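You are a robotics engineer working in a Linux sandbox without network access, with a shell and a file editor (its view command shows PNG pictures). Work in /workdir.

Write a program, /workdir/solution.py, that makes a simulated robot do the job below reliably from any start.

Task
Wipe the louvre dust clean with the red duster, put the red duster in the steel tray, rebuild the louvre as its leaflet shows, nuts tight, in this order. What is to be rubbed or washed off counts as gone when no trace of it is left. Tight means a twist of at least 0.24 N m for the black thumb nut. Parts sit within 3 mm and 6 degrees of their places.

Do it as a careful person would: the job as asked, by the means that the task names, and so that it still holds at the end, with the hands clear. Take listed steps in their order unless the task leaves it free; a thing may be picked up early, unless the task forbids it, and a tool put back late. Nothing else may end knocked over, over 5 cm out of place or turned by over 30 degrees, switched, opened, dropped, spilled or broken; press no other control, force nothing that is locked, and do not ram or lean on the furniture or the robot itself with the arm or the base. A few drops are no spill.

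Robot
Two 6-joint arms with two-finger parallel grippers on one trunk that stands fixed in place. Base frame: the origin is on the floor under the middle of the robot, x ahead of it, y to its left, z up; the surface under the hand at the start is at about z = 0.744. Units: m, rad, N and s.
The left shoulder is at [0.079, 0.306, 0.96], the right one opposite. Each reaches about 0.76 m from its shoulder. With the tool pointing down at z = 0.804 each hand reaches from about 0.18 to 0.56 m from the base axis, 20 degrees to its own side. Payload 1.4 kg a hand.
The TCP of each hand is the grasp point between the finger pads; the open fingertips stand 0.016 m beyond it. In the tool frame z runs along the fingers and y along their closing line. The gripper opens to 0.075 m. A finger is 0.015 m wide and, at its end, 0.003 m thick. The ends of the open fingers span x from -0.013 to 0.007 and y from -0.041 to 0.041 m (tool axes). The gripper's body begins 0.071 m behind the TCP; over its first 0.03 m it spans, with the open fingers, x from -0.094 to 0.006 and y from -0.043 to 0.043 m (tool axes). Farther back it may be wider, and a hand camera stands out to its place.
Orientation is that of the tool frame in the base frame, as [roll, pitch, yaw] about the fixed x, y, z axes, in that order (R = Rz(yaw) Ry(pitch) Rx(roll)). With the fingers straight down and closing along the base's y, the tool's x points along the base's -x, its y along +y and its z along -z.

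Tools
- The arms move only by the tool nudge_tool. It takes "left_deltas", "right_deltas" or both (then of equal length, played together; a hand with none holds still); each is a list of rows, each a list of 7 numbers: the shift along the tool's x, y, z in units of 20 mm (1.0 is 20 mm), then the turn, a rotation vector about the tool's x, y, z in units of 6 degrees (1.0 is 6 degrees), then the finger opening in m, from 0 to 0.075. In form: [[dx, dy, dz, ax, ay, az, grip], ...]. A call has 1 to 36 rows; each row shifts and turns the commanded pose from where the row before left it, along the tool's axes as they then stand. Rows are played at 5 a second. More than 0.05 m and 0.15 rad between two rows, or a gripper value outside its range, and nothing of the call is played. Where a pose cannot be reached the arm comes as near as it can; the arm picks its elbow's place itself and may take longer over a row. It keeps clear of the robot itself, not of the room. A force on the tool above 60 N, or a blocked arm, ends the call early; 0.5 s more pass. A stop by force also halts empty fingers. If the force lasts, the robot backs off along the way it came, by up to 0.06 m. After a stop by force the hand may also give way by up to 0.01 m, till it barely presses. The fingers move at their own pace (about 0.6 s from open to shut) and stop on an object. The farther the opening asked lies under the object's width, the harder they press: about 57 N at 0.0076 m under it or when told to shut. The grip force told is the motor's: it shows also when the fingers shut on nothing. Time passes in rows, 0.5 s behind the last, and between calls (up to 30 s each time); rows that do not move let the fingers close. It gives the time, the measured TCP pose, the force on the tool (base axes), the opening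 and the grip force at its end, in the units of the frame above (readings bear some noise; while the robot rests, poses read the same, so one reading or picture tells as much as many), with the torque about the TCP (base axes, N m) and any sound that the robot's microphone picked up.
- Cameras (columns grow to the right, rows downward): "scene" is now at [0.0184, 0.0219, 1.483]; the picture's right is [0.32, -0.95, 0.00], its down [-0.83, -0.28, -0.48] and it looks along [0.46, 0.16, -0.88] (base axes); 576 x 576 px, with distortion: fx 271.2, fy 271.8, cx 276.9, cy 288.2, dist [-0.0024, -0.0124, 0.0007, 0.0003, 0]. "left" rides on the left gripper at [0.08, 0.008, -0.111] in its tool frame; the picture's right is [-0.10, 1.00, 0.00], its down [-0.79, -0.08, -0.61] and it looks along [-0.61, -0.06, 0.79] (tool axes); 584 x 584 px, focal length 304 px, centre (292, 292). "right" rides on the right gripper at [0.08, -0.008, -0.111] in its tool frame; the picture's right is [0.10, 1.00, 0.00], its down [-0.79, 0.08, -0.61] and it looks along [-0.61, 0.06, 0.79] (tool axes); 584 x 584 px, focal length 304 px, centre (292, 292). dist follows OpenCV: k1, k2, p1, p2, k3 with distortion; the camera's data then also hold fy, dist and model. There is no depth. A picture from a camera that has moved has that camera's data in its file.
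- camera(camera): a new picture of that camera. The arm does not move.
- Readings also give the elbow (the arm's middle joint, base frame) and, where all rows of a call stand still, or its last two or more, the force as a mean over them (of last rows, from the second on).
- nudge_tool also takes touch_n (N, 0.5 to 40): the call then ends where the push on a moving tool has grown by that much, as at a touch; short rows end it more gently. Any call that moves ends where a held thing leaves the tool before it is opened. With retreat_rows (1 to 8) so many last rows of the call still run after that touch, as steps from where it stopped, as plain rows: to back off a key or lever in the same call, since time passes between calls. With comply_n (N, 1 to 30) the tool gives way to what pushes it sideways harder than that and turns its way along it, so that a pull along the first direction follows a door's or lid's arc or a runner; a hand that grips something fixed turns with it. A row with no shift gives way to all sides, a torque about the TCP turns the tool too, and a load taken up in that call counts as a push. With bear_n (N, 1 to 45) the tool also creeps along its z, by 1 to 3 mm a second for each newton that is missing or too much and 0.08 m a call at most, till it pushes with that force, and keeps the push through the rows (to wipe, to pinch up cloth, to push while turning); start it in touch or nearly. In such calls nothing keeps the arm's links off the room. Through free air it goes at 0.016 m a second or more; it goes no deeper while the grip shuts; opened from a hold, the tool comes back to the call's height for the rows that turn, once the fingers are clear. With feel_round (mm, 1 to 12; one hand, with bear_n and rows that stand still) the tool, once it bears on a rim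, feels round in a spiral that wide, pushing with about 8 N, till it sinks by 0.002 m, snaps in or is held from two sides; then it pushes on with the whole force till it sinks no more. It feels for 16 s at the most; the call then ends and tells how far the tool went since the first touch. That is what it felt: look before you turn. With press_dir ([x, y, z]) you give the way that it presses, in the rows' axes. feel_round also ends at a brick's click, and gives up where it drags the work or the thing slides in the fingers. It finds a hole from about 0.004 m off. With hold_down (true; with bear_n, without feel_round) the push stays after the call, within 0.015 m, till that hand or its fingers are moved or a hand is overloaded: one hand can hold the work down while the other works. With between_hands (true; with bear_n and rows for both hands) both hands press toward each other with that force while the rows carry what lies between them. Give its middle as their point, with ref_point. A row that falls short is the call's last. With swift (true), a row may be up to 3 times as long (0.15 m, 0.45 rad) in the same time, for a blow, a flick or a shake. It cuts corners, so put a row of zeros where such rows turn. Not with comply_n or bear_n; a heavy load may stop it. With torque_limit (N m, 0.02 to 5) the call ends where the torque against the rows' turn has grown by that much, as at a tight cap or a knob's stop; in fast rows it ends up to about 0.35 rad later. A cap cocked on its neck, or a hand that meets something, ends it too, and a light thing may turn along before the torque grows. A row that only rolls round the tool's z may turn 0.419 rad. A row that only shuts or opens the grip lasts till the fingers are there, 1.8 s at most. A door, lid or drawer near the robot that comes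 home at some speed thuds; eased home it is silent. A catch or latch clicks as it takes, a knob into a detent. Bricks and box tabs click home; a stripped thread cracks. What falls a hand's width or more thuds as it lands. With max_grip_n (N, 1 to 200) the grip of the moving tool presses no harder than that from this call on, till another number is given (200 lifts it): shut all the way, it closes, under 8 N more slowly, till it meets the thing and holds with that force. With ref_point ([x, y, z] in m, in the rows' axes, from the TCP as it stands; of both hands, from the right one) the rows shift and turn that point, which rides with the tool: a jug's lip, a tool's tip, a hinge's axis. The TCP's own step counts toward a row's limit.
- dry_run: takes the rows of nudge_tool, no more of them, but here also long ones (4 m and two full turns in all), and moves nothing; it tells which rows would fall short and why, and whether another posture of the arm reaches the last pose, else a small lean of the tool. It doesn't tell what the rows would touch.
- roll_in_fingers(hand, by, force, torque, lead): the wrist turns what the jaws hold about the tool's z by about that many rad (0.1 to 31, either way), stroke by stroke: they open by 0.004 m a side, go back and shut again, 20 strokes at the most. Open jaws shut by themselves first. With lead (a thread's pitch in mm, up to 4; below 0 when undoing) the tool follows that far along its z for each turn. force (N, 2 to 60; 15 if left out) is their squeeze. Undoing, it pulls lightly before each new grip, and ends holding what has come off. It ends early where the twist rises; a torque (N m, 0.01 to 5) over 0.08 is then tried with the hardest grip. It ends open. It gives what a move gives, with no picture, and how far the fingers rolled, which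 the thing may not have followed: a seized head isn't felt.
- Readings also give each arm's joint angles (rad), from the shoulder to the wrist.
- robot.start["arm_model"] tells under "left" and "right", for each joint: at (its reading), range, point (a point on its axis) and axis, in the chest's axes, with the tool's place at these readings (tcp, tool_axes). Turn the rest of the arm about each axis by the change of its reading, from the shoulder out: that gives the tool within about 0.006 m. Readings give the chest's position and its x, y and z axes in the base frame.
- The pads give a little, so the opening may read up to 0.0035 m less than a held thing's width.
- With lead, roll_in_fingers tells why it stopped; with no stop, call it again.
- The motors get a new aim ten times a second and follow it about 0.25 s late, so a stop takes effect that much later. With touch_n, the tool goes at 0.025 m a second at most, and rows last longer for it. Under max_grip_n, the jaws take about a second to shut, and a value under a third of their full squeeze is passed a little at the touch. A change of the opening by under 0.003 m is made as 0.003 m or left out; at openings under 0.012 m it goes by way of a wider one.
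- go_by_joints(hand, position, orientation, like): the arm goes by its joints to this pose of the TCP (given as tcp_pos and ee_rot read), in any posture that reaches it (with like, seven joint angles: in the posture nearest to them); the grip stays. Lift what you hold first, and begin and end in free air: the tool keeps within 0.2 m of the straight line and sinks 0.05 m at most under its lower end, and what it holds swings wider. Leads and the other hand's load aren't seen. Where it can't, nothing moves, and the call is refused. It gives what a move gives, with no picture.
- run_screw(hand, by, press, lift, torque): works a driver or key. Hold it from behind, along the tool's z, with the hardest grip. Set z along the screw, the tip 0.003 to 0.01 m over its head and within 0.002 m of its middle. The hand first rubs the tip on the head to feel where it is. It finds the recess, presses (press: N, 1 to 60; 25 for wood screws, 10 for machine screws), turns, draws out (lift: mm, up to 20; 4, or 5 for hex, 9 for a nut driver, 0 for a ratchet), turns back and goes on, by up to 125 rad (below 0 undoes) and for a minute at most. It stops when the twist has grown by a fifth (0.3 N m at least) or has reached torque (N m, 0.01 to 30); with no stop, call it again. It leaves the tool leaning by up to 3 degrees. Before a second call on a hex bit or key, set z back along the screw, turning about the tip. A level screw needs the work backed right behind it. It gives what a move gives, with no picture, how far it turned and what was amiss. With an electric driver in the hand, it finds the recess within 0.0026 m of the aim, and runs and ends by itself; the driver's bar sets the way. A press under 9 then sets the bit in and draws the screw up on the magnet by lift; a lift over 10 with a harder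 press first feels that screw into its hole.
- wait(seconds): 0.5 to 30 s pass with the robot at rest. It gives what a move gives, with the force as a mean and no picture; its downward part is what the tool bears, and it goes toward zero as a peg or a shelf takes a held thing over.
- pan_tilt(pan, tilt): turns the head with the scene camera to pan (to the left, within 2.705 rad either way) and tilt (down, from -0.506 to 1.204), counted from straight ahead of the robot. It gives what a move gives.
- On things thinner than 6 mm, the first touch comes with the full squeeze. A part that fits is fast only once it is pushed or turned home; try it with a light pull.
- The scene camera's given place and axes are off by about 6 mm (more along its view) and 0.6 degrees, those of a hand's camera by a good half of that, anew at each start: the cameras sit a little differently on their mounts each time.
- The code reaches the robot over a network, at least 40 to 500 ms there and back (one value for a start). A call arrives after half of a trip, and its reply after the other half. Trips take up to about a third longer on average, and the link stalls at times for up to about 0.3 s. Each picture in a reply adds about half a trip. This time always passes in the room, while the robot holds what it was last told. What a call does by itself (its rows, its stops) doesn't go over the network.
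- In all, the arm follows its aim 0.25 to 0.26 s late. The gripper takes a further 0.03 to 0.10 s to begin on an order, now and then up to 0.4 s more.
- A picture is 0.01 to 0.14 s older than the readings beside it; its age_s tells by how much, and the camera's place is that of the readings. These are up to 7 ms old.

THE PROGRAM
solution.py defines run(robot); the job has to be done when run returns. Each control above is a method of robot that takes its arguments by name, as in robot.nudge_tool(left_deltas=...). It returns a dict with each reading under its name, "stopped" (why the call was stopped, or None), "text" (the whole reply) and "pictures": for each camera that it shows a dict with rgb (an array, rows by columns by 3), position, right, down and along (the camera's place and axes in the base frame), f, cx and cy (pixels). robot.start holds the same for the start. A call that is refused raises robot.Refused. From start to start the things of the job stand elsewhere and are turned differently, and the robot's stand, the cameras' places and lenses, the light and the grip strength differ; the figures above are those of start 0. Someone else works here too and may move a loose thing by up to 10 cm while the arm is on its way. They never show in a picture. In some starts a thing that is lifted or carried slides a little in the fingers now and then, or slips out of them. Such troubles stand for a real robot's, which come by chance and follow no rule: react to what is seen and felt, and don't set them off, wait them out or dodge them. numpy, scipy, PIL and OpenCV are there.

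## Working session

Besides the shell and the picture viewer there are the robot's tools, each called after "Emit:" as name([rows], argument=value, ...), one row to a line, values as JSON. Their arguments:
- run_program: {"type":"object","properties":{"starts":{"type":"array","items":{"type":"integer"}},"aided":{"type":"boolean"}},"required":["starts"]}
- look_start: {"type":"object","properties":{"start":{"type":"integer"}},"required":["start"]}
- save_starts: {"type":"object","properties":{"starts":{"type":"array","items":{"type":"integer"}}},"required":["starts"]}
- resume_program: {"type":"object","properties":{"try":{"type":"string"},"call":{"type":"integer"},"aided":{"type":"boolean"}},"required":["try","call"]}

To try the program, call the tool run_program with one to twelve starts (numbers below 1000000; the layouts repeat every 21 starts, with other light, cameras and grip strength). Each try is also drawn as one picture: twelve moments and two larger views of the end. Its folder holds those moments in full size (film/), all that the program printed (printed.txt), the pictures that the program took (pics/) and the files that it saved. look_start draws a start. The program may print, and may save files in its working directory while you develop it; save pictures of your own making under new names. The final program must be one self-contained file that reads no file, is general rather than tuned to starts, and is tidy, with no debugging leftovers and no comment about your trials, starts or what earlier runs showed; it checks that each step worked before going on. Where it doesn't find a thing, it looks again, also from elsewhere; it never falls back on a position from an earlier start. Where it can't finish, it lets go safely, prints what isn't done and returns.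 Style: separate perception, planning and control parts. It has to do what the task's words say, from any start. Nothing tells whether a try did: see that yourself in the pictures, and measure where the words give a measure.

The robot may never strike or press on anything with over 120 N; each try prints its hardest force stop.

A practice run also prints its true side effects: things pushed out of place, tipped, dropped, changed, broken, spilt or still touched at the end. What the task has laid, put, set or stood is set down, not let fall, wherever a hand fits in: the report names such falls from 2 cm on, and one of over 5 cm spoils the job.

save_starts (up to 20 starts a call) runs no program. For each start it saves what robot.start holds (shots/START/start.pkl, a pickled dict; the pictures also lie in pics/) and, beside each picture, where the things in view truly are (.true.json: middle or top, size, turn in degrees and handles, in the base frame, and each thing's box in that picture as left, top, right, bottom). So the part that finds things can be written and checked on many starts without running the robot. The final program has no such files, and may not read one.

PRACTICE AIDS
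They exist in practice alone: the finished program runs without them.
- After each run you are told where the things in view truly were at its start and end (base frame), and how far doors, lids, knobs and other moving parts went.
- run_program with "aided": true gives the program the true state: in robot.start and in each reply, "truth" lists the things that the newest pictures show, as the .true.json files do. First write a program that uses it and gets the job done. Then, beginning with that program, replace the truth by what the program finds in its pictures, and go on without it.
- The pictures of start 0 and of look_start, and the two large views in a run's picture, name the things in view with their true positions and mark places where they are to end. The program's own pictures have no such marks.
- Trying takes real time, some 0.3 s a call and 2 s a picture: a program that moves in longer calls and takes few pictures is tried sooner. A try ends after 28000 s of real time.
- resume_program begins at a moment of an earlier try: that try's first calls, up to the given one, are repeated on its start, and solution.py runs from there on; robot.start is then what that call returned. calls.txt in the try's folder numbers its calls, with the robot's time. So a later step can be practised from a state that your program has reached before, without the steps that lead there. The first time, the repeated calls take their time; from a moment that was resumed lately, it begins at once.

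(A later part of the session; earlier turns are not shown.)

```bash
cd /workdir && cat src/50_finding.py; sed -n '/^class Fit/,$p' src/30_pictures.py; ls runs | tail -15; ls runs/020_start7 runs/020_start7/pics | head -30; ls keep
```

```text
# ======================================================================================================
# Perception: finding things
# ======================================================================================================

BARE_FRAME = np.array([(u, v, 0) for u in range(-60, 61, 10) for v in (-158, -150, 150, 158)]
                      + [(u, v, 0) for u in (107, 113) for v in range(-150, 151, 10)]) * MM
BARE_TABLE = np.array([(u, v, -36) for u in (-135, -40, 0, 40, 225) for v in range(-110, 111, 10)]) * MM
WORK_AREA = (-0.22, 0.64, -0.72, 0.72)


def find_frame(picture):
    """The frame's pose in the base frame from a scene picture, or None."""
    view = TopView(picture, 0.744 - TABLE, (0.1, 0.8, -0.6, 0.8), 0.005)
    whiteness = picture.rgb.min(2)
    whiteness = np.clip(whiteness / np.percentile(view.read(whiteness)[view.seen], 95), 0, 1)
    rails = [(-103, -75, -165, 165), (75, 119, -165, 165), (-103, 158, -165, -132), (-103, 158, 132, 165)]
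    places = view.matches(whiteness, rails, [(-130, 185, -190, 190)], span(45, 3) * DEG, 0.1, (20, 20), 4)
    fits = [Fit(picture, FRAME, place, spread((0.6, 0.6, 2), (6, 6, 10))) for place in places]
    best = max(fits, key=lambda fit: fit.matched, default=None)
    return best.place if best and best.matched > 0.6 * best.total else None


def white_in(picture, screens):
    """The colour of the frame's top in this picture, or None if too little of it shows."""
    points = BARE_FRAME[picture.shows(BARE_FRAME, screens)]
    if len(points) < 12:
        return None
    colours = picture.read(picture.raw, picture.project(points))
    white = np.median(colours[colours.sum(1) >= np.median(colours.sum(1))], 0)
    return white / white.mean() if 60 < white.max() < 248 else None


def hue_of(picture):
    return np.dstack([picture.tone("green over red"), picture.tone("blue over green")])


def opened(mask, cells):
    return cv2.morphologyEx(mask.astype(np.uint8), cv2.MORPH_OPEN, np.ones((cells, cells), np.uint8)) > 0


def closed(mask, cells):
    return cv2.morphologyEx(mask.astype(np.uint8), cv2.MORPH_CLOSE, np.ones((cells, cells), np.uint8)) > 0


def largest_patch(mask):
    labels, count = ndimage.label(mask)
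    return labels == np.bincount(labels[mask]).argmax() if count else mask


def find_furniture(picture):
    """The table's extent, and blocks for the leaflet that leans on it behind the frame."""
    view = TopView(picture, TABLE, WORK_AREA, 0.004)
    hue = cv2.GaussianBlur(view.read(hue_of(picture)), (0, 0), 1)
    own_hue = np.median(picture.read(hue_of(picture), picture.project(BARE_TABLE[picture.shows(BARE_TABLE, FRAME_BLOCKS)])), 0)
    green = norm(hue - own_hue) < 0.42 * norm(own_hue)
    cells = view.points[opened(green & (view.points[..., 0] > -0.1), 5)]
    table = np.array([-0.16, np.percentile(cells[:, 0], 99.9), *np.percentile(cells[:, 1], [0.05, 99.95])])
    light = picture.tone("light")
    return table, find_leaflet(picture, light > 1.25 * np.median(view.read(light)[green]), max(table[1], 0.4))


def find_leaflet(picture, bright, far_edge):
    """A block for the leaflet, in a list that is empty if no leaflet is seen."""
    view = TopView(picture, TABLE, (0.19, far_edge, -0.6, 0.6), 0.008)
    feet = view.matches(bright, [(0, 140, -215, 215)], [(-40, 140, -270, 270)], span(30, 3) * DEG, 0.25, (60, 60), 2)
    fits = [Fit(picture, LEAFLET, foot @ LEAFLET_LEAN, spread((0.2, 2, 2), (10, 15, 1)), foot) for foot in feet]
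    return [Box(fit.place @ pose([0.15, 0, 0.004]), (0.31, 0.445, 0.2)) for fit in sorted(fits, key=lambda fit: -fit.matched)[:1]]


class Search:
    """How one kind of part is looked for: by its colour in a top view first, then by its edges."""

    def __init__(self, part, colour, least, level, count, step, border, yaws, leans=(0,)):
        self.part, self.colour, self.least, self.level, self.count = part, colour, least, level * MM, count
        self.step, self.yaws, self.leans = step * MM, yaws * DEG, leans
        length, width = part.size[:2] / 2 / MM
        self.inside = [(-length, length, -width, width)]
        self.around = [(-length - border, length + border, -width - border, width + border)]
        self.apart = (1.6 * length, max(1.6 * width, 12))

    def overlap(self, place, other):
        return (np.abs(place_of(inv(place) @ other)[:2]) < np.array(self.apart) * MM).all()

    def rough_places(self, picture, area):
        view = TopView(picture, self.level, area, 4 * self.step)
        if not view.seen.any():
            return []
        cells, reach = view.points[view.seen][:, :2], self.part.size[0] / 4 + 0.01
        low, high = np.maximum(cells.min(0) - reach, area[::2]), np.minimum(cells.max(0) + reach, area[1::2])
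        view = TopView(picture, self.level, np.c_[low, high].ravel(), self.step, FRAME_BLOCKS)
        return view.matches(picture.colour(self.colour), self.inside, self.around, self.yaws, self.least, self.apart, self.count + 4)

    def fit(self, picture, place):
        """The part fitted near a rough place. In a close view a long part has to show an end."""
        fit = Fit(picture, self.part, place, spread((0.1, 0.1, 1.2), (2 + 25 * self.part.size[0], 2 + self.step / MM / 2, 1)))
        if self.part is NUT or fit.share < 0.25 or norm(picture.eye - place_of(place)) > 0.5:
            return fit
        results = []
        for lean in self.leans:
            doubt = spread((len(self.leans) / 2, 0.1, 0.5), (0.5, 1.5, 0.7))
            place = Fit(picture, self.part, fit.place @ pose(rotation=rot_about(0, lean * DEG)), doubt).place
            place, plainness = by_ends(picture, self.part, place, self.part.tones + ["off table"], 0.03)
            results.append((Fit(picture, self.part, place, doubt / 4), plainness))
        fit, plainness = max(results, key=lambda result: result[0].share + result[1])
        return fit if plainness > 0.25 else None

    def fits(self, picture, area):
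        """All such parts within an area, the plainest first."""
        fits, found = filter(None, (self.fit(picture, place) for place in self.rough_places(picture, area))), []
        for fit in sorted(filter(self.holds, fits), key=lambda fit: -fit.matched):
            if not any(self.overlap(other.place, fit.place) for other in found):
                found.append(fit)
        return found[:self.count]

    def holds(self, fit):
        """Whether a fit shows enough of the part's edges, its colour all along it and the table round it."""
        if fit.seen < 0.35 * fit.total or fit.share < 0.5:
            return False
        if not len(self.part.stand):
            ring = along_edges(ring_of(rectangle(*self.around[0])), 3 * MM)[0] - self.part.size[2] * UP
            green = fit.picture.share_of("table", apply(fit.place, ring))
            if green is not None and green < 0.4:
                return False
        points = apply(fit.place, np.stack(grid(np.linspace(-0.4, 0.4, 24), (-0.2, 0.2), [0]), -1) * self.part.size)
        shares = [fit.picture.share_of(self.colour, piece) for piece in np.split(points, 4)]
        shares = [share for share in shares if share is not None]
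        return len(shares) > 1 and np.mean(shares) > self.least and min(shares) > 0.25 * np.mean(shares)


SEARCHES = {search.part: search for search in (
    Search(STRIP, "blue", 0.3, level=-18, count=2, step=4, border=14, yaws=span(40, 2)),
    Search(VANE, "beige", 0.1, level=-2.5, count=9, step=2, border=6, yaws=span(30, 1.5), leans=(0, -18, 18)),
    Search(BAR, "grey", 0.25, level=-20, count=1, step=3, border=22, yaws=90 + span(60, 2)),
    Search(NUT, "black", 0.25, level=-23, count=4, step=2, border=12, yaws=np.zeros(1)))}


def find_tray(picture, area):
    """The tray's pose, or None. Of all that has its size, it alone is smooth inside, or else holds the duster."""
    view = TopView(picture, TABLE + 0.012, area, 0.004)
    length, width = TRAY.size[:2] / 2 / MM
    roughness = norm(np.dstack(np.gradient(np.log(cv2.GaussianBlur(view.read(picture.tone("light")), (0, 0), 0.7) + 10))))
    roughness[ndimage.binary_dilation(view.read(picture.colour("red")) > 0.5, iterations=2)] = 0
    for place in view.matches(picture.colour("steel") + 0.7 * picture.colour("red"), [(-length, length, -width, width)],
                              [(-length - 16, length + 16, -width - 16, width + 16)], span(88, 4) * DEG, 0.3, (100, 100), 4):
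        floor = (np.abs(apply(inv(place), view.points)[..., :2]) < 0.3 * TRAY.size[:2]).all(-1)
        steel = picture.share_of("steel", view.points[TRAY.box(place).distance(view.points) < 0.001])
        if view.seen[floor].mean() > 0.6 and np.median(roughness[floor & view.seen]) < 0.04 and steel and steel > 0.15:
            return raised(place, TABLE + TRAY.size[2] - view.z)
    return None


def find_duster(picture, area):
    """The points of the table that the duster covers and how far each lies from its hem, or None."""
    view = TopView(picture, TABLE + 0.015, area, 0.004)
    red = largest_patch(closed(opened((view.read(picture.colour("red")) > 0.5) & view.seen, 3), 5))
    if red.sum() * view.step ** 2 < 0.004:
        return None
    return view.points[red], ndimage.distance_transform_edt(ndimage.binary_fill_holes(red))[red] * view.step


BAND = np.stack(grid(np.arange(123, 151, 1.5), np.arange(-102, 103, 1.5), [0]), -1) * MM
BAND = BAND[np.abs(BAND[:, 1]) < 0.085 + 0.7 * (BAND[:, 0] - 0.119)]


def dust_in(picture):
    """For each point of the blue band: whether it is seen steeply enough to judge it, and whether it is dusty."""
    pixels = picture.project(BAND)
    near_duster = cv2.dilate(opened(picture.colour("red") > 0.3, 3).astype(np.float32), np.ones((15, 15)))
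    steep = picture.eye[2] > 0.6 * norm(picture.eye - BAND)
    seen = picture.shows(BAND) & steep & (picture.read(near_duster, pixels) == 0)
    if seen.sum() < 60:
        return seen & False, seen & False
    tan = picture.read(cv2.GaussianBlur(-hue_of(picture).sum(2), (0, 0), 1.5), pixels)
    return seen, seen & (tan > min(np.percentile(tan[seen], 40) + 0.2, -0.12))


class Thing:
    """A part and where it was last seen."""

    def __init__(self, part, place):
        self.part, self.place, self.fitted = part, place, False
        self.stand = [] if self.on_frame else part.stand_under(place)

    def box(self, margin=0.0):
        return self.part.box(self.place, margin)

    @property
    def on_frame(self):
        u, v, z = place_of(self.place)
        return self.part in SEARCHES and -0.11 < u < 0.16 and abs(v) < 0.165 and z > -0.008

    def is_same_as(self, other):
        search = SEARCHES.get(self.part)
        return search is None or search.count == 1 or search.overlap(self.place, other.place)


class Cloth(Thing):
    def __init__(self, points, hem_distances):
        super().__init__(DUSTER, pose([*points.mean(0)[:2], TABLE + DUSTER.size[2]]))
        self.points, self.hem_distances = points, hem_distances

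    def lies_in(self, tray):
        local = apply(inv(tray.place), self.points)[:, :2]
        return (np.abs(local) < TRAY.size[:2] / 2 + 0.008).all(1).mean() > 0.85 and norm(local.mean(0)) < 0.035


def upright(part, place):
    """The pose that a leaning part takes when it is set upright."""
    foot = apply(place, [-0.7 * part.size[2] * UP])[0]
    return flat_pose(foot[0], foot[1], place[2, 3], yaw_of(place))


def things_in(picture, part, area):
    if part is DUSTER:
        cloth = find_duster(picture, area)
        return [] if cloth is None else [Cloth(*cloth)]
    if part is TRAY:
        place = find_tray(picture, area)
        return [] if place is None else [Thing(TRAY, place)]
    return [Thing(part, upright(part, fit.place)) for fit in SEARCHES[part].fits(picture, area)]


def seated_place(picture, part, goal, stuck, tones, screens):
    """Where a part is seen that should be in its seat, though either end may have stuck at that height; or None."""
    sunk = [Box(raised(block.middle, block.half[2] - 0.005), 2 * block.half) for block in FRAME_BLOCKS]
    doubt = spread((0.5, min(0.003 / part.size[0] / DEG, 1), 0.25), (0.5, 0.4, 3))
    results = []
    for near, far in set(itertools.product((0, stuck), repeat=2)):
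        place = goal @ pose([0, 0, (near + far) / 2], rot_about(1, (near - far) / part.size[0]))
        fit = Fit(picture, part, place, doubt, screens=sunk + screens, tones=tones)
        results.append((fit.share - 0.08 * (near + far > 0), fit))
    fit = max(results, key=lambda result: result[0])[1]
    return fit.place if fit.share > 0.4 and fit.seen > 0.2 * fit.total else None
class Fit:
    """A shape laid onto the edges in a picture.

    The shape may move about a pivot, by as much as the covariance of such motions allows.
    """

    TRIALS = np.random.default_rng(0).normal(size=(24000, 6)).clip(-2.2, 2.2) * 1.2
    WEAKEST_EDGE = 4

    def __init__(self, picture, shape, place, covariance, pivot=None, screens=(), tones=None):
        self.picture, self.covariance, self.tones = picture, covariance, tones or shape.tones
        self.start = place if pivot is None else pivot
        self.in_pivot = inv(self.start) @ place
        points, tangents = shape.outline(apply(inv(place), [picture.eye])[0])
        free = ~np.any([np.zeros(len(points), bool)] + [box.hides(apply(place, points), picture.eye) for box in screens], 0)
        self.points, self.tangents = apply(self.in_pivot, points[free]), tangents[free] @ self.in_pivot[:3, :3].T
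        self.total, self.pivot = len(points), self.start
        self.matched = self.seen = 0
        self.information = np.zeros((6, 6))
        if picture.shows(apply(self.start, self.points)).sum() >= 6:
            self.search()

    @property
    def place(self):
        return self.pivot @ self.in_pivot

    @property
    def share(self):
        return self.matched / max(self.seen, 1)

    @property
    def motion(self):
        return untwist(inv(self.start) @ self.pivot)

    def slopes(self, pivot, normals):
        """How far each point moves across its edge, in pixels, for each small motion of the pivot."""
        local = self.picture.in_camera(apply(pivot, self.points))
        scaled = normals * self.picture.focal / np.maximum(local[:, 2:], 1e-3)
        pull = np.c_[scaled, -(scaled * local[:, :2]).sum(1) / np.maximum(local[:, 2], 1e-3)]
        pull = pull @ self.picture.camera[:3, :3].T @ pivot[:3, :3]
        return np.c_[np.cross(self.points, pull), pull]

    def search(self):
        world = apply(self.start, self.points)
        shown = self.picture.shows(world)
        slopes = self.slopes(self.start, self.picture.normals(world, self.tangents @ self.start[:3, :3].T))[shown]
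        doubt = np.sqrt(np.einsum("ni,ij,nj->n", slopes, self.covariance, slopes).mean())
        if doubt < 1.5:
            guesses, radii = [self.start], (4, 3, 2.5)
        else:
            guesses = [self.start] + self.guesses(doubt, slopes)
            radii = (10, 7, 5, 3.5, 2.5, 2.5) if doubt > 10 else (5, 3.5, 2.5, 2.5)
        results = [self.refine(pivot, radii) for pivot in guesses]
        _, self.pivot, self.matched, self.seen, self.information = max(results, key=lambda result: result[0])

    def guesses(self, doubt, slopes):
        """The few motions, out of many tried, that lay the outline best onto the blurred picture."""
        picture = self.picture
        motions = self.TRIALS[:int(np.clip(150 * doubt ** 2, 1500, len(self.TRIALS)))]
        motions = motions @ np.linalg.cholesky(self.covariance).T
        world = apply(self.start, self.points)
        near = np.flatnonzero(np.abs(picture.project(world) - picture.centre).max(1) < picture.centre.max() + 2 * doubt)
        near = near[np.linspace(0, len(near) - 1, min(len(near), 130)).astype(int)]
        normals = picture.normals(world[near], self.tangents[near] @ self.start[:3, :3].T)
        pivots = self.start @ twist(motions)
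        pixels, agreement = picture.project(apply(pivots, self.points[near])), 0
        for tone in self.tones:
            blurred = cv2.GaussianBlur(picture.tone(tone), (0, 0), float(np.clip(doubt / 5, 1.2, 2.5)))
            slope = np.dstack(np.gradient(blurred)[::-1])
            slope *= ((picture.blind == 0) / np.sqrt((slope ** 2).sum(2) + 9))[..., None].astype(np.float32)
            agreement = np.maximum(agreement, (picture.read(slope, pixels) * normals).sum(-1))
        scores = (agreement ** 2).sum(1)
        metric, chosen = slopes.T @ slopes / len(slopes), []
        for _ in range(5):
            best = scores.argmax()
            chosen.append(pivots[best])
            apart = motions - motions[best]
            scores[((apart @ metric) * apart).sum(1) < max(2.5, doubt / 3) ** 2] = -1
        return chosen

    def measure(self, pivot, radius):
        """The strongest rise of the tone near each point: where it is, its normal, and whether there is one."""
        picture = self.picture
        world = apply(pivot, self.points)
        pixels, normals = picture.project(world), picture.normals(world, self.tangents @ pivot[:3, :3].T)
        steps = np.arange(-radius - 1, radius + 1.01, 0.5)
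        across = pixels[:, None] + normals[:, None] * steps[:, None]
        aside = (normals[:, ::-1] * [-1.5, 1.5])[:, None]
        profiles = np.array([sum(picture.read(picture.tone(tone), across + k * aside) for k in (-1, 0, 1)) / 3
                             for tone in self.tones])
        rise, steps = (profiles[..., 2:] - profiles[..., :-2]).max(0), steps[1:-1]
        peak = (rise * (1 - 0.4 * (steps / radius) ** 2))[:, 1:-1].argmax(1) + 1
        before, at, after = (rise[np.arange(len(peak)), peak + k] for k in (-1, 0, 1))
        offset = steps[peak] + np.clip(0.25 * (before - after) / np.minimum(before - 2 * at + after, -1e-6), -0.5, 0.5)
        shown = picture.shows(world)
        return pixels + normals * offset[:, None], normals, shown & (at > self.WEAKEST_EDGE), shown

    def refine(self, pivot, radii):
        prior = np.linalg.inv(self.covariance)
        for radius in radii:
            edges, normals, found, shown = self.measure(pivot, radius)
            for _ in range(4):
                misses = ((self.picture.project(apply(pivot, self.points)) - edges) * normals).sum(1)
                slopes = self.slopes(pivot, normals)
                weights = found / (max(radius / 5, 0.45) ** 2 + misses ** 2) / 4
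                information = slopes.T @ (slopes * weights[:, None])
                motion = untwist(inv(self.start) @ pivot)
                pivot = pivot @ twist(-np.linalg.solve(information + prior, slopes.T @ (weights * misses) + prior @ motion))
        matched = int((found & (np.abs(misses) < 1.1)).sum())
        merit = matched - 0.3 * (shown.sum() - matched) - 0.6 * motion @ prior @ motion
        return merit, pivot, matched, int(shown.sum()), information


def by_ends(picture, part, place, tones, reach):
    """Slides a long part along itself to where its ends stand out most. Also tells how much they do, up to 1."""
    shifts = span(reach, 0.4 * MM)
    places = place @ pose(np.outer(shifts, [1, 0, 0]))
    points, tangents = along_edges(part.edges(apply(inv(place), [picture.eye])[0]), 4 * MM, 6)
    ends = np.abs(points[:, 0]) > part.size[0] / 2 - 0.006
    world = apply(places, points[ends])
    normals, seen = picture.normals(world, tangents[ends] @ place[:3, :3].T), picture.shows(world)
    across = picture.project(world)[:, :, None] + normals[:, :, None] * np.array([1, 2.2, -1, -2.2])[:, None]
    rises = np.mean([np.tanh(picture.read(picture.tone(tone), across) @ [1, 1, -1, -1] / 70) for tone in tones], 0)
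    scores = (rises * seen).sum(1) / max(seen.sum(1).max(), 10)
    return places[(scores - np.abs(shifts)).argmax()], scores.max()


def spread(turn, shift):
    """The covariance of a motion, from its turns in degrees and its shifts in mm."""
    return np.diag(np.r_[np.broadcast_to(turn, 3) * DEG, np.broadcast_to(shift, 3) * MM] ** 2)


class TopView:
    """A picture seen from above, as it would be if all in it lay at one height."""

    def __init__(self, picture, z, area, step, solids=()):
        self.picture, self.z, self.step = picture, z, step
        us, vs = np.arange(area[0], area[1], step), np.arange(area[2], area[3], step)
        self.points = np.stack(np.meshgrid(us, vs, [z], indexing="ij"), -1)[:, :, 0]
        self.pixels, self.seen = picture.project(self.points), picture.shows(self.points)
        self.known = np.any([self.seen] + [box.distance(self.points) < 0 for box in solids], 0)

    def read(self, image):
        return self.picture.read(np.asarray(image, np.float32), self.pixels)

    def stencil(self, rectangles, yaw, reach):
        """The cells that rectangles cover when they are turned by yaw about the stencil's middle."""
        local = np.stack(np.meshgrid(span(reach, self.step), span(reach, self.step), indexing="ij"), -1)
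        local = local @ rot_about(2, yaw)[:2, :2]
        covered = np.zeros(local.shape[:2])
        for u0, u1, v0, v1 in np.array(rectangles) * MM:
            inside = np.minimum(local - (u0, v0), (u1, v1) - local).min(-1)
            covered = np.maximum(covered, np.clip(inside / self.step + 0.5, 0, 1))
        return covered.astype(np.float32)

    def matches(self, likeness, inside, around, yaws, least, apart, most):
        """Places where likeness is high in the rectangles inside and low in the rest of those around."""
        likeness, seen = self.read(likeness) * self.seen, self.known.astype(np.float32)
        reach = norm(np.abs(around).reshape(-1, 2, 2).max(2)).max() * MM
        scores = []
        for yaw in yaws:
            core = self.stencil(inside, yaw, reach)
            means = []
            for stencil in (core, np.maximum(self.stencil(around, yaw, reach) - core, 0)):
                total, count = (cv2.filter2D(image, -1, stencil, borderType=cv2.BORDER_CONSTANT) for image in (likeness, seen))
                means.append((total / np.maximum(count, 1), count / stencil.sum()))
            scores.append((means[0][0] - means[1][0]) * np.sqrt(np.clip(means[0][1], 0, 1)))
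        turn, score = np.argmax(scores, 0), np.max(scores, 0)
        places = []
        while len(places) < most and score.max() > least:
            cell = np.unravel_index(score.argmax(), score.shape)
            places.append(flat_pose(*self.points[cell], yaws[turn[cell]]))
            score[(np.abs(apply(inv(places[-1]), self.points)[..., :2]) < np.array(apart) * MM).all(-1)] = -1
        return places
019_start13
019_start4
019_start9
020_start1
020_start10
020_start12
020_start13
020_start2
020_start3
020_start4
020_start5
020_start6
020_start7
020_start8
020_start9
runs/020_start7:
calls.txt
data.pkl
film
film.png
log.txt
pics
printed.txt
solution.py
state0.pkl
state114.pkl
state147.pkl
state172.pkl
state201.pkl
state203.pkl
state204.pkl
state205.pkl
state206.pkl
state21.pkl
state238.pkl
state342.pkl
state352.pkl
state390.pkl
state456.pkl
state56.pkl
state590.pkl
state65.pkl
state707.pkl
state785.pkl
state85.pkl
017_start0
017_start13
019_start0
019_start13
019_start4
019_start9
020_start1
020_start10
020_start12
020_start13
020_start2
020_start3
020_start4
020_start5
020_start6
020_start7
020_start8
020_start9
```

```bash
cd /workdir && sed -i "s/elif re.search('TROUBLE|SLID|LOST|SKIPPED|caught|REFUSED|ROUTE|TEXT|END|Traceback|^drag',t)/elif re.search('TROUBLE|LOST|SKIPPED|REFUSED|ROUTE|END|Traceback|^drag',t)/; s/\[:60\]/[:28]/" sm && ./sm 020_start8 && ./sm 020_start5 && ./st 020_start8 330 460 | cut -c1-900; sed -n '1,/^class Fit/p' src/30_pictures.py
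```

```text
020_start8 parts@0 off@5 tray@33 opening@42 v1@80 v2@108 v3@132 v4@157 v5@181 v6@205 v7@235 v8@264 v9@294 bar@320 strip@366 strip@402 <439 !strip nogo> finish@508 <518 SKIPPED near strip> n1@518 n2@575 <637 !nut has not come down tight> n3@660 <712 !LEFT TOOL> finish@736 <738 SKIPPED nut 3> n4@738 <788 !LEFT TOOL> finish@820 <821 END t 1889.5 real 1897 left> 

020_start5 parts@0 off@19 <37 ROUTE GAP -2.6> tray@43 opening@52 v1@90 v2@115 <122 MOVED vane [11 282] by [-0> <122 MOVED vane [10 256] by [1 -> v3@143 v4@171 v5@197 v6@223 <249 !vane nogo> v7@283 v8@313 v9@341 bar@371 strip@404 strip@438 <438 !nohand strip> finish@450 <451 SKIPPED near strip> n1@451 n2@509 <538 !nut nogo> n3@588 n4@656 finish@716 <717 END t 1478.6 real 1599 left> 

== 020_start8 
334 right 1.41 [211.9 -131.9 -16.1] yaw 75.1 tilt 40 roll 0  |-0.1 0.1 -0.2 fingers 0.0093 58.8 
 343 36/56 [-0.1 -0.1 -0.3] T[-0.5 -18.9 14] 1 mine [-0.5 -19.6 14.9 89.8] poise [0.1 0.6 -0.2 0.6] |0.6 0.7 6.1 |1 0.9 3 seen [0.1 1.5] seen [0 0.5] sits True T[0.6 2.9 1] 0 
370 left 2.26 [6 382.4 -3.1] yaw 3.7 tilt 10 roll 5  |-1.1 -0.6 -1.6 fingers 0.0279 59.4 
 379 81/90 [0.2 0.2 -0.4] T[83.8 2.8 27] 1 mine [85 1.6 30.2 -89.7] poise [-0.2 -2.5 1 -3.9] |1.4 -0.4 2.2 |1.4 -0.5 8.6 swung True fit 76/89/220 [-0.1 -1.8 -0.3 -0.7 1.8 0.3] seen [0.9 -4.1] seen [0.1 0.3] sits True T[87 2.5 3] 0 
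405 left 2.5 [-1.3 443.4 -5.7] yaw 3.8 tilt 25 roll 0  |-1.5 -1.8 -3.4 |0.1 -0.2 -2 fingers 0.0282 59.0 
 415 101/134 [-1.2 0 -0.3] T[-87 0 28] 1 mine [-88.3 -19.1 30.7 -90.3] poise [0 -1.9 0.4 -2.2] |0.6 0.8 6.1 |4.5 1.8 5.8 |2.8 1.7 5.7 |1.6 1.5 5.8 |-2.9 -0.2 0.3 |0.2 1.7 -0.2 |-1.1 0.1 -0.6 caught False !s not go into its seat |0.2 0.7 -0.3 
 444 170/178 [-0.4 -0.1 -1.3] T[-86.7 20.6 31] 1 mine [-87.8 16.8 32.2 -90.2] poise [-0.1 0.2 0.5 0.2] |1.8 1.4 6.1 |3.8 1.3 6.1 |4 1.1 6 |3.9 1.4 5.6 |-2.6 0.6 -0.2 |1.5 -0.1 -0.1 |-1.3 -0.8 -0.7 caught False !s not go into its seat |-0.4 0.6 -2.2


# ======================================================================================================
# Perception: pictures, and shapes fitted to them
# ======================================================================================================


class Picture:
    """A picture without distortion, its camera's pose, and the pixels that the robot itself covers."""

    def __init__(self, data):
        self.focal = np.array([data["f"], data.get("fy", data["f"])])
        self.centre = np.array([data["cx"], data["cy"]]) - 0.5
        self.raw = np.asarray(data["rgb"], np.float32)
        self.blind = np.zeros(self.raw.shape[:2], np.uint8)
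        if data.get("dist") is not None:
            lens = np.array([[self.focal[0], 0, self.centre[0]], [0, self.focal[1], self.centre[1]], [0, 0, 1]])
            self.raw = cv2.undistort(self.raw, lens, np.asarray(data["dist"], float))
            self.blind[self.raw.max(2) == 0] = 1
        axes = Rotation.from_matrix(np.c_[data["right"], data["down"], data["along"]]).as_matrix()
        self.told = self.camera = pose(data["position"], axes)
        self.balance(np.ones(3))

    def balance(self, white):
        self.rgb = cv2.GaussianBlur(self.raw * (white.mean() / white).astype(np.float32), (0, 0), 0.6)
        self.tones = {}

    def tone(self, name):
        if name not in self.tones:
            self.tones[name] = TONES[name](*cv2.split(self.rgb))
        return self.tones[name]

    def colour(self, name):
        if "colours" not in self.tones:
            self.tones["colours"] = colours_of(self)
        return self.tones["colours"][name]

    def share_of(self, colour, points):
        """How much of a colour there is at those of the points that show; None if few of them do."""
        seen = self.shows(points)
        return self.read(self.colour(colour), self.project(points[seen])).mean() if seen.mean() > 0.3 else None

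    @property
    def eye(self):
        return place_of(self.camera)

    def in_camera(self, points):
        return (points - self.eye) @ self.camera[:3, :3]

    def project(self, points):
        local = self.in_camera(points)
        return local[..., :2] / np.maximum(local[..., 2:], 1e-3) * self.focal + self.centre

    def on_level(self, pixels, z):
        rays = np.c_[(pixels - self.centre) / self.focal, np.ones(len(pixels))] @ self.camera[:3, :3].T
        return self.eye + rays * ((z - self.eye[2]) / np.minimum(rays[:, 2:], -1e-3))

    def normals(self, points, tangents):
        way = self.project(points + tangents * 1e-4) - self.project(points)
        return way[..., ::-1] * [1, -1] / (norm(way)[..., None] + 1e-12)

    @staticmethod
    def read(image, pixels, outside=0):
        flat = np.clip(pixels, -9, 9999).astype(np.float32).reshape(len(pixels), -1, 2)
        values = cv2.remap(image, flat, None, cv2.INTER_LINEAR, borderValue=outside)
        return values.reshape(pixels.shape[:-1] + image.shape[2:])

    def cover(self, blocks, margin):
        """Marks the pixels behind convex blocks, each given by its corners."""
        for corners in blocks:
            corners = corners[self.in_camera(corners)[:, 2] > 0.01]
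            if len(corners) > 2:
                hull = cv2.convexHull(np.clip(self.project(corners), -3000, 3000).astype(np.int32))
                cv2.fillConvexPoly(self.blind, hull, 1)
                cv2.polylines(self.blind, [hull], True, 1, 2 * margin + 1)

    def without(self, boxes, margin=1):
        """The same picture with these blocks blanked out."""
        other = copy.copy(self)
        other.blind = self.blind.copy()
        other.cover([np.maximum(box.corners(), (-9, -9, TABLE)) for box in boxes], margin)
        return other

    def shows(self, points, screens=()):
        pixels = self.project(points).reshape(-1, 2)
        inside = ((pixels > 3) & (pixels < np.array(self.blind.shape[::-1]) - 4)).all(-1)
        columns, rows = np.where(inside[:, None], pixels + 0.5, 0).astype(int).T
        seen = (inside & (self.blind[rows, columns] == 0)).reshape(points.shape[:-1])
        seen &= self.in_camera(points)[..., 2] > 0.02
        for box in screens:
            seen &= ~box.hides(points, self.eye)
        return seen


def lightness(r, g, b):
    return 0.4 * r + 0.4 * g + 0.2 * b


TONES = {
    "light": lightness,
    "dark": lambda r, g, b: -16 * np.sqrt(g + 1),
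    "blue": lambda r, g, b: 32 * (np.sqrt(b + 1) - np.sqrt((r + g) / 2 + 1)),
    "yellow": lambda r, g, b: 1.5 * ((r + g) / 2 - b),
    "not green": lambda r, g, b: 40 * (np.sqrt((r + b) / 2 + 1) - np.sqrt(g + 1)),
    "off table": lambda r, g, b: -60 * soft(np.log((g + 6) / (np.maximum(r, b) + 6)), 0.0, 0.1),
    "green over red": lambda r, g, b: np.log((g + 6) / (r + 6)),
    "blue over green": lambda r, g, b: np.log((b + 6) / (g + 6)),
}


def soft(value, low, high):
    return np.clip((value - low) / (high - low), 0, 1)


def colours_of(picture):
    """How much each pixel looks like the table, or like one of the things on it."""
    green_red, blue_green, light = (picture.tone(name) for name in ("green over red", "blue over green", "light"))
    table = soft(np.minimum(green_red, -blue_green), 0.04, 0.1)
    bare = (table > 0.9) & (picture.blind == 0)
    usual = np.percentile(light[bare], 60) if bare.sum() > 500 else 100
    weights = (bare & (light > 0.5 * usual))[::4, ::4]
    total, count = (ndimage.gaussian_filter(image * weights, 10) for image in (light[::4, ::4], np.float32(1)))
    light = light / cv2.resize(((total + 0.02 * usual) / (count + 0.02)).astype(np.float32), light.shape[::-1])
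    red = soft(-green_red, 0.45, 0.7) * soft(blue_green, -0.42, -0.3)
    blue = soft(blue_green, 0.07, 0.17) * soft(green_red, -0.15, -0.05)
    wood = soft(-blue_green, 0.22, 0.32) * soft(-green_red, 0.08, 0.18)
    plain = (1 - table) * soft(-np.hypot(green_red, blue_green), -0.3, -0.2)
    steel = (1 - table) * (1 - red) * (1 - blue)
    return {"table": table, "red": red, "blue": blue, "steel": steel, "beige": steel * (1 - wood) * soft(light, 0.7, 2.0),
            "black": soft(-light - 0.25 * table, -0.85, -0.55) * (1 - red) * (1 - 0.6 * blue) * (1 - 0.6 * wood),
            "grey": plain * soft(light, 0.35, 0.6) * soft(green_red, -0.12, -0.05)}


class Fit:
```

```bash
cd /workdir && cat > dev/x1.py <<'EOF'
import random
_R=random.Random()
def raster(arm,tool,point,depth,A,rpp,pitch,reach=0.0045):
    out=rot_about(2,heading_to(arm.calibration,place_of(tool)))
    n=int(2*reach/pitch)*rpp
    slow=np.linspace(-reach,reach,n);fast=A*np.cos(np.arange(n)*np.pi/rpp)
    tools=shifted(tool,np.c_[slow,fast,np.full(n,-depth)]@out.T)
    arm.press(raised(shifted(tool,-reach*out[:,0]),0.006),step=0.008)
    J=arm.calibration.joints(tools)
    way=arm.calibration.joints(shifted(tool,0.003*out[:,0]))-arm.calibration.joints(tool)
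    arm.play(J+arm.lag*np.sign(way)*[0,1,1,1,0,0])
def inward(arm,tool,depth,R0,R1,turns,rows):
    n=turns*rows;a=np.arange(n)*2*np.pi/rows;r=np.linspace(R0,R1,n)
    arm.play(arm.calibration.joints(shifted(tool,np.c_[r*np.cos(a),r*np.sin(a),np.full(n,-depth)])))
def feel(arm,tool):
    d=(arm.tool[:3,:3].T@-UP).tolist()
    arm.press(raised(tool,0.001))
    r=arm.robot.nudge_tool(**{arm.name+'_deltas':[[0,0,0,0,0,0,float(arm.grip)]]*3},bear_n=6,feel_round=9,press_dir=d)
    arm.take(r);arm.aim=arm.reading;arm.anchor()
VARS=[('r1',lambda a,t,p:raster(a,t,p,0.001,0.008,2,0.0007)),('r2.5',lambda a,t,p:raster(a,t,p,0.0025,0.010,2,0.0007)),
 ('r2.5s',lambda a,t,p:raster(a,t,p,0.0025,0.010,3,0.00075)),('r4',lambda a,t,p:raster(a,t,p,0.004,0.012,3,0.00075)),
 ('in',lambda a,t,p:inward(a,t,0.0025,0.011,0.004,9,8)),('feel',lambda a,t,p:feel(a,t))]
NT=12
_ins=Fitter.insert
def insert(self):
    arm,seat=self.grasp.arm,SEATS[self.grasp.thing.part]
    if not hasattr(self.grasp.thing,'tried'):
        self.grasp.thing.tried=True;_R.seed(int(arm.q[0]*1e6));k0=_R.randrange(99)
        for k in range(NT):
            if k%3==0:
                self.carry(seat.clear+0.012)
                key,hold=self.grasp.goal@seat.key,inv(self.in_hand@seat.key)
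                entering=key@pose(rotation=rot_about(1,seat.pitch))@hold;pt=place_of(inv(hold))
            a=_R.uniform(0,7);off=np.array([np.cos(a),np.sin(a),0])*_R.uniform(0.0015,0.0032)
            T=shifted(entering,off);K=lambda:((apply(arm.tool,[pt])[0]-place_of(key))*1000).round(1).tolist()
            arm.poise(raised(T,seat.clear+0.004),pt,0.002,1)
            h=seat.entry-0.008
            arm.press(raised(T,h));z=arm.miss(T)[5];k1=K()
            name,f=VARS[(k+k0)%len(VARS)]
            if z>h+0.003:
                f(arm,raised(T,z),pt);k2=K()
                arm.press(raised(shifted(T,arm.miss(T)[3:]*[1,1,0]),h));k3=K()
                LOG('TRIAL',dict(part=seat.part.name,v=name,off=(off*1000).round(1).tolist(),k1=k1,k2=k2,k3=k3,lever=round(norm(pt)*1000),z=round((z-h)*1000,1),z3=round((arm.miss(T)[5]-h)*1000,1)))
            else: LOG('TRIAL',dict(part=seat.part.name,v='direct',off=(off*1000).round(1).tolist(),k1=k1))
            arm.press(raised(shifted(T,arm.miss(T)[3:]*[1,1,0]),seat.clear+0.012))
    return _ins(self)
Fitter.insert=insert
SEATS[STRIP].pitch=-4*DEG
STEPS=lambda s:s[:1]+s[14:16]+[(x[0],'fit',NUT,x[2]) for x in s[16:18]]
GOON=1
EOF
python dev/build.py log.py job.py x1.py
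```

```text
(no output)
```

Emit:
run_program(starts=[0,1,7,8,9,2], aided=true)

```text
start 0: the program ran to its end; ended at 916 s after 527 calls; force stops 0; side effects: none; picture: runs/021_start0/film.png
truly, at the start (base frame, m): red duster middle [0.542, -0.106, 0.755], its own corners [[0.494, 0.003, 0.748], [0.482, -0.106, 0.744], [0.627, -0.159, 0.745], [0.552, -0.115, 0.749]], 45% lying open; louvre dust middle [0.522, 0.227, 0.78], turned -97.0 degrees; steel tray top [0.347, -0.193, 0.748], turned -98.0 degrees; washed vane middle [0.418, 0.567, 0.765], turned -102.0 degrees; washed vane middle [0.413, 0.541, 0.765], turned -102.0 degrees; washed vane middle [0.408, 0.516, 0.765], turned -102.0 degrees; washed vane middle [0.402, 0.49, 0.765], turned -102.0 degrees; washed vane middle [0.397, 0.465, 0.765], turned -102.0 degrees; washed vane middle [0.319, 0.019, 0.765], turned -104.0 degrees; washed vane middle [0.313, -0.006, 0.765], turned -104.0 degrees; washed vane middle [0.307, -0.032, 0.765], turned -104.0 degrees; washed vane middle [0.3, -0.057, 0.765], turned -104.0 degrees; tie bar middle [0.592, 0.211, 0.752], turned -95.0 degrees; trim strip middle [0.558, 0.709, 0.759], turned 4.0 degrees; trim strip middle [0.562, 0.649, 0.759], turned 4.0 degrees; black thumb nut middle [0.422, 0.317, 0.75], turned 9.0 degrees
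truly, at the end (base frame, m): red duster middle [0.542, -0.106, 0.755], its own corners [[0.494, 0.003, 0.748], [0.482, -0.106, 0.744], [0.627, -0.159, 0.745], [0.552, -0.115, 0.749]], 45% lying open; louvre dust middle [0.522, 0.227, 0.78], turned -97.0 degrees; steel tray top [0.347, -0.193, 0.748], turned -98.0 degrees; washed vane middle [0.418, 0.567, 0.765], turned -102.0 degrees; washed vane middle [0.413, 0.541, 0.765], turned -102.0 degrees; washed vane middle [0.408, 0.516, 0.765], turned -102.0 degrees; washed vane middle [0.402, 0.49, 0.765], turned -102.0 degrees; washed vane middle [0.397, 0.465, 0.765], turned -102.0 degrees; washed vane middle [0.319, 0.019, 0.765], turned -104.0 degrees; washed vane middle [0.313, -0.006, 0.765], turned -104.0 degrees; washed vane middle [0.307, -0.032, 0.765], turned -104.0 degrees; washed vane middle [0.3, -0.057, 0.765], turned -104.0 degrees; tie bar middle [0.592, 0.211, 0.752], turned -95.0 degrees; trim strip middle [0.304, 0.253, 0.783], turned -97.0 degrees; trim strip middle [0.477, 0.232, 0.783], turned -97.0 degrees; black thumb nut middle [0.46, 0.086, 0.798], turned -35.0 degrees

start 1: the program ran to its end; ended at 893 s after 461 calls; force stops 0; side effects: none; picture: runs/021_start1/film.png
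truly, at the start (base frame, m): red duster middle [0.685, 0.097, 0.742], its own corners [[0.643, 0.042, 0.739], [0.676, 0.103, 0.766], [0.673, 0.021, 0.742], [0.683, 0.042, 0.735]], 32% lying open; louvre dust middle [0.542, 0.354, 0.768], turned -79.0 degrees; steel tray top [0.553, -0.125, 0.735], turned -79.0 degrees; washed vane middle [0.331, 0.639, 0.752], turned -81.0 degrees; washed vane middle [0.335, 0.613, 0.752], turned -81.0 degrees; washed vane middle [0.339, 0.588, 0.752], turned -81.0 degrees; washed vane middle [0.343, 0.562, 0.752], turned -81.0 degrees; washed vane middle [0.348, 0.536, 0.752], turned -81.0 degrees; washed vane middle [0.422, 0.084, 0.752], turned -78.0 degrees; washed vane middle [0.427, 0.059, 0.752], turned -78.0 degrees; washed vane middle [0.433, 0.034, 0.752], turned -78.0 degrees; washed vane middle [0.438, 0.008, 0.752], turned -78.0 degrees; tie bar middle [0.609, 0.365, 0.739], turned -82.0 degrees; trim strip middle [0.464, 0.775, 0.746], turned 28.0 degrees; black thumb nut middle [0.4, 0.3, 0.738], turned -63.0 degrees; black thumb nut middle [0.413, 0.377, 0.738], turned 164.0 degrees
truly, at the end (base frame, m): red duster middle [0.685, 0.097, 0.742], its own corners [[0.643, 0.042, 0.739], [0.676, 0.103, 0.766], [0.673, 0.021, 0.742], [0.683, 0.042, 0.735]], 32% lying open; louvre dust middle [0.542, 0.354, 0.768], turned -79.0 degrees; steel tray top [0.553, -0.125, 0.735], turned -79.0 degrees; washed vane middle [0.331, 0.639, 0.752], turned -81.0 degrees; washed vane middle [0.335, 0.613, 0.752], turned -81.0 degrees; washed vane middle [0.339, 0.588, 0.752], turned -81.0 degrees; washed vane middle [0.343, 0.562, 0.752], turned -81.0 degrees; washed vane middle [0.348, 0.536, 0.752], turned -81.0 degrees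; washed vane middle [0.422, 0.084, 0.752], turned -78.0 degrees; washed vane middle [0.427, 0.059, 0.752], turned -78.0 degrees; washed vane middle [0.433, 0.034, 0.752], turned -78.0 degrees; washed vane middle [0.438, 0.008, 0.752], turned -78.0 degrees; tie bar middle [0.609, 0.365, 0.739], turned -82.0 degrees; trim strip middle [0.326, 0.31, 0.77], turned -79.0 degrees; trim strip middle [0.498, 0.344, 0.77], turned -79.0 degrees; black thumb nut middle [0.527, 0.2, 0.786], turned -71.0 degrees

start 7: the program ran to its end; ended at 989 s after 515 calls; force stops 0; side effects: none; picture: runs/021_start7/film.png
truly, at the start (base frame, m): red duster middle [0.56, -0.194, 0.756], its own corners [[0.51, -0.157, 0.739], [0.542, -0.217, 0.738], [0.604, -0.255, 0.738], [0.603, -0.162, 0.745]], 30% lying open; louvre dust middle [0.465, 0.074, 0.774], turned -77.0 degrees; steel tray top [0.492, -0.428, 0.741], turned -88.0 degrees; washed vane middle [0.221, 0.337, 0.758], turned -74.0 degrees; washed vane middle [0.228, 0.312, 0.758], turned -74.0 degrees; washed vane middle [0.235, 0.287, 0.758], turned -74.0 degrees; washed vane middle [0.242, 0.262, 0.758], turned -74.0 degrees; washed vane middle [0.25, 0.237, 0.758], turned -74.0 degrees; washed vane middle [0.377, -0.178, 0.758], turned -64.0 degrees; washed vane middle [0.388, -0.202, 0.758], turned -64.0 degrees; washed vane middle [0.399, -0.225, 0.758], turned -64.0 degrees; washed vane middle [0.411, -0.248, 0.758], turned -64.0 degrees; tie bar middle [0.577, 0.134, 0.745], turned 96.0 degrees; trim strip middle [0.286, 0.515, 0.752], turned 11.0 degrees; trim strip middle [0.298, 0.456, 0.752], turned 11.0 degrees; black thumb nut middle [0.405, 0.39, 0.744], turned 20.0 degrees
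truly, at the end (base frame, m): red duster middle [0.56, -0.194, 0.756], its own corners [[0.51, -0.157, 0.739], [0.542, -0.217, 0.738], [0.604, -0.255, 0.738], [0.603, -0.162, 0.745]], 30% lying open; louvre dust middle [0.465, 0.074, 0.774], turned -77.0 degrees; steel tray top [0.492, -0.428, 0.741], turned -88.0 degrees; washed vane middle [0.221, 0.337, 0.758], turned -74.0 degrees; washed vane middle [0.228, 0.312, 0.758], turned -74.0 degrees; washed vane middle [0.235, 0.287, 0.758], turned -74.0 degrees; washed vane middle [0.242, 0.262, 0.758], turned -74.0 degrees; washed vane middle [0.25, 0.237, 0.758], turned -74.0 degrees; washed vane middle [0.377, -0.178, 0.758], turned -64.0 degrees; washed vane middle [0.388, -0.202, 0.758], turned -64.0 degrees; washed vane middle [0.399, -0.225, 0.758], turned -64.0 degrees; washed vane middle [0.411, -0.248, 0.758], turned -64.0 degrees; tie bar middle [0.577, 0.134, 0.745], turned 96.0 degrees; trim strip middle [0.422, 0.063, 0.776], turned -77.0 degrees; trim strip middle [0.251, 0.024, 0.776], turned -77.0 degrees; black thumb nut middle [0.387, 0.207, 0.792], turned 4.0 degrees

start 8: the program ran to its end; ended at 883 s after 494 calls; force stops 0; side effects: none; picture: runs/021_start8/film.png
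truly, at the start (base frame, m): red duster middle [0.556, -0.166, 0.751], its own corners [[0.514, -0.14, 0.735], [0.482, -0.171, 0.734], [0.519, -0.19, 0.736], [0.608, -0.193, 0.738]], 33% lying open; louvre dust middle [0.54, 0.153, 0.77], turned -103.0 degrees; steel tray top [0.268, -0.258, 0.738], turned -85.0 degrees; washed vane middle [0.473, 0.499, 0.755], turned -105.0 degrees; washed vane middle [0.466, 0.474, 0.755], turned -105.0 degrees; washed vane middle [0.459, 0.449, 0.755], turned -105.0 degrees; washed vane middle [0.452, 0.424, 0.755], turned -105.0 degrees; washed vane middle [0.445, 0.399, 0.755], turned -105.0 degrees; washed vane middle [0.327, -0.034, 0.755], turned -99.0 degrees; washed vane middle [0.323, -0.06, 0.755], turned -99.0 degrees; washed vane middle [0.319, -0.085, 0.755], turned -99.0 degrees; washed vane middle [0.315, -0.111, 0.755], turned -99.0 degrees; tie bar middle [0.634, 0.099, 0.742], turned 62.0 degrees; trim strip middle [0.586, 0.602, 0.749], turned -9.0 degrees; trim strip middle [0.577, 0.543, 0.749], turned -9.0 degrees; black thumb nut middle [0.375, 0.163, 0.74], turned -3.0 degrees
truly, at the end (base frame, m): red duster middle [0.556, -0.166, 0.751], its own corners [[0.514, -0.14, 0.735], [0.482, -0.171, 0.734], [0.519, -0.19, 0.736], [0.608, -0.193, 0.738]], 33% lying open; louvre dust middle [0.54, 0.153, 0.77], turned -103.0 degrees; steel tray top [0.268, -0.258, 0.738], turned -85.0 degrees; washed vane middle [0.473, 0.499, 0.755], turned -105.0 degrees; washed vane middle [0.466, 0.474, 0.755], turned -105.0 degrees; washed vane middle [0.459, 0.449, 0.755], turned -105.0 degrees; washed vane middle [0.452, 0.424, 0.755], turned -105.0 degrees; washed vane middle [0.445, 0.399, 0.755], turned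 -105.0 degrees; washed vane middle [0.327, -0.034, 0.755], turned -99.0 degrees; washed vane middle [0.323, -0.06, 0.755], turned -99.0 degrees; washed vane middle [0.319, -0.085, 0.755], turned -99.0 degrees; washed vane middle [0.315, -0.111, 0.755], turned -99.0 degrees; tie bar middle [0.634, 0.099, 0.742], turned 62.0 degrees; trim strip middle [0.325, 0.204, 0.773], turned -103.0 degrees; trim strip middle [0.495, 0.163, 0.773], turned -103.0 degrees; black thumb nut middle [0.461, 0.02, 0.788], turned -6.0 degrees

start 9: the program ran to its end; ended at 1447 s after 697 calls; force stops 0; side effects: none; picture: runs/021_start9/film.png
truly, at the start (base frame, m): red duster middle [0.606, 0.012, 0.757], its own corners [[0.584, 0.103, 0.739], [0.574, -0.017, 0.739], [0.664, -0.044, 0.74], [0.635, 0.027, 0.739]], 31% lying open; louvre dust middle [0.462, 0.335, 0.775], turned -84.0 degrees; steel tray top [0.361, -0.128, 0.742], turned -76.0 degrees; washed vane middle [0.257, 0.634, 0.759], turned -94.0 degrees; washed vane middle [0.255, 0.608, 0.759], turned -94.0 degrees; washed vane middle [0.253, 0.582, 0.759], turned -94.0 degrees; washed vane middle [0.251, 0.556, 0.759], turned -94.0 degrees; washed vane middle [0.249, 0.53, 0.759], turned -94.0 degrees; washed vane middle [0.317, 0.079, 0.759], turned -86.0 degrees; washed vane middle [0.319, 0.053, 0.759], turned -86.0 degrees; washed vane middle [0.321, 0.027, 0.759], turned -86.0 degrees; washed vane middle [0.323, 0.001, 0.759], turned -86.0 degrees; tie bar middle [0.563, 0.328, 0.746], turned -102.0 degrees; trim strip middle [0.361, 0.817, 0.753], turned -3.0 degrees; trim strip middle [0.358, 0.757, 0.753], turned -3.0 degrees; black thumb nut middle [0.359, 0.221, 0.745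], turned 28.0 degrees
truly, at the end (base frame, m): red duster middle [0.606, 0.012, 0.757], its own corners [[0.584, 0.103, 0.739], [0.574, -0.017, 0.739], [0.664, -0.044, 0.74], [0.635, 0.027, 0.739]], 31% lying open; louvre dust middle [0.462, 0.335, 0.775], turned -84.0 degrees; steel tray top [0.361, -0.128, 0.742], turned -76.0 degrees; washed vane middle [0.257, 0.634, 0.759], turned -94.0 degrees; washed vane middle [0.255, 0.608, 0.759], turned -94.0 degrees; washed vane middle [0.253, 0.582, 0.759], turned -94.0 degrees; washed vane middle [0.251, 0.556, 0.759], turned -94.0 degrees; washed vane middle [0.249, 0.53, 0.759], turned -94.0 degrees; washed vane middle [0.317, 0.079, 0.759], turned -86.0 degrees; washed vane middle [0.319, 0.053, 0.759], turned -86.0 degrees; washed vane middle [0.321, 0.027, 0.759], turned -86.0 degrees; washed vane middle [0.323, 0.001, 0.759], turned -86.0 degrees; tie bar middle [0.563, 0.328, 0.746], turned -102.0 degrees; trim strip middle [0.243, 0.312, 0.777], turned 96.0 degrees; trim strip middle [0.358, 0.758, 0.753], turned -3.0 degrees; black thumb nut middle [0.359, 0.221, 0.745], turned 28.0 degrees

start 2: the program ran to its end; ended at 723 s after 457 calls; force stops 0; side effects: none; picture: runs/021_start2/film.png
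truly, at the start (base frame, m): red duster middle [0.462, -0.153, 0.757], its own corners [[0.42, -0.145, 0.744], [0.385, -0.18, 0.746], [0.424, -0.19, 0.744], [0.46, -0.218, 0.746]], 24% lying open; louvre dust middle [0.52, 0.177, 0.78], turned -101.0 degrees; steel tray top [0.315, -0.273, 0.747], turned -117.0 degrees; washed vane middle [0.473, 0.514, 0.764], turned -103.0 degrees; washed vane middle [0.467, 0.489, 0.764], turned -103.0 degrees; washed vane middle [0.461, 0.463, 0.764], turned -103.0 degrees; washed vane middle [0.455, 0.438, 0.764], turned -103.0 degrees; washed vane middle [0.449, 0.413, 0.764], turned -103.0 degrees; washed vane middle [0.309, -0.025, 0.764], turned -97.0 degrees; washed vane middle [0.305, -0.051, 0.764], turned -97.0 degrees; washed vane middle [0.302, -0.077, 0.764], turned -97.0 degrees; washed vane middle [0.299, -0.102, 0.764], turned -97.0 degrees; tie bar middle [0.605, 0.143, 0.751], turned -75.0 degrees; trim strip middle [0.52, 0.625, 0.758], turned -11.0 degrees; trim strip middle [0.509, 0.566, 0.758], turned -11.0 degrees; black thumb nut middle [0.594, 0.676, 0.75], turned 3.0 degrees
truly, at the end (base frame, m): red duster middle [0.462, -0.153, 0.757], its own corners [[0.42, -0.145, 0.744], [0.385, -0.18, 0.746], [0.424, -0.19, 0.744], [0.46, -0.218, 0.746]], 24% lying open; louvre dust middle [0.52, 0.177, 0.78], turned -101.0 degrees; steel tray top [0.315, -0.273, 0.747], turned -117.0 degrees; washed vane middle [0.473, 0.514, 0.764], turned -103.0 degrees; washed vane middle [0.467, 0.489, 0.764], turned -103.0 degrees; washed vane middle [0.461, 0.463, 0.764], turned -103.0 degrees; washed vane middle [0.455, 0.438, 0.764], turned -103.0 degrees; washed vane middle [0.449, 0.413, 0.764], turned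 -103.0 degrees; washed vane middle [0.309, -0.025, 0.764], turned -97.0 degrees; washed vane middle [0.305, -0.051, 0.764], turned -97.0 degrees; washed vane middle [0.302, -0.077, 0.764], turned -97.0 degrees; washed vane middle [0.299, -0.102, 0.764], turned -97.0 degrees; tie bar middle [0.605, 0.143, 0.751], turned -75.0 degrees; trim strip middle [0.303, 0.219, 0.782], turned -101.0 degrees; trim strip middle [0.475, 0.185, 0.782], turned -100.0 degrees; black thumb nut middle [0.594, 0.676, 0.75], turned 3.0 degrees
```

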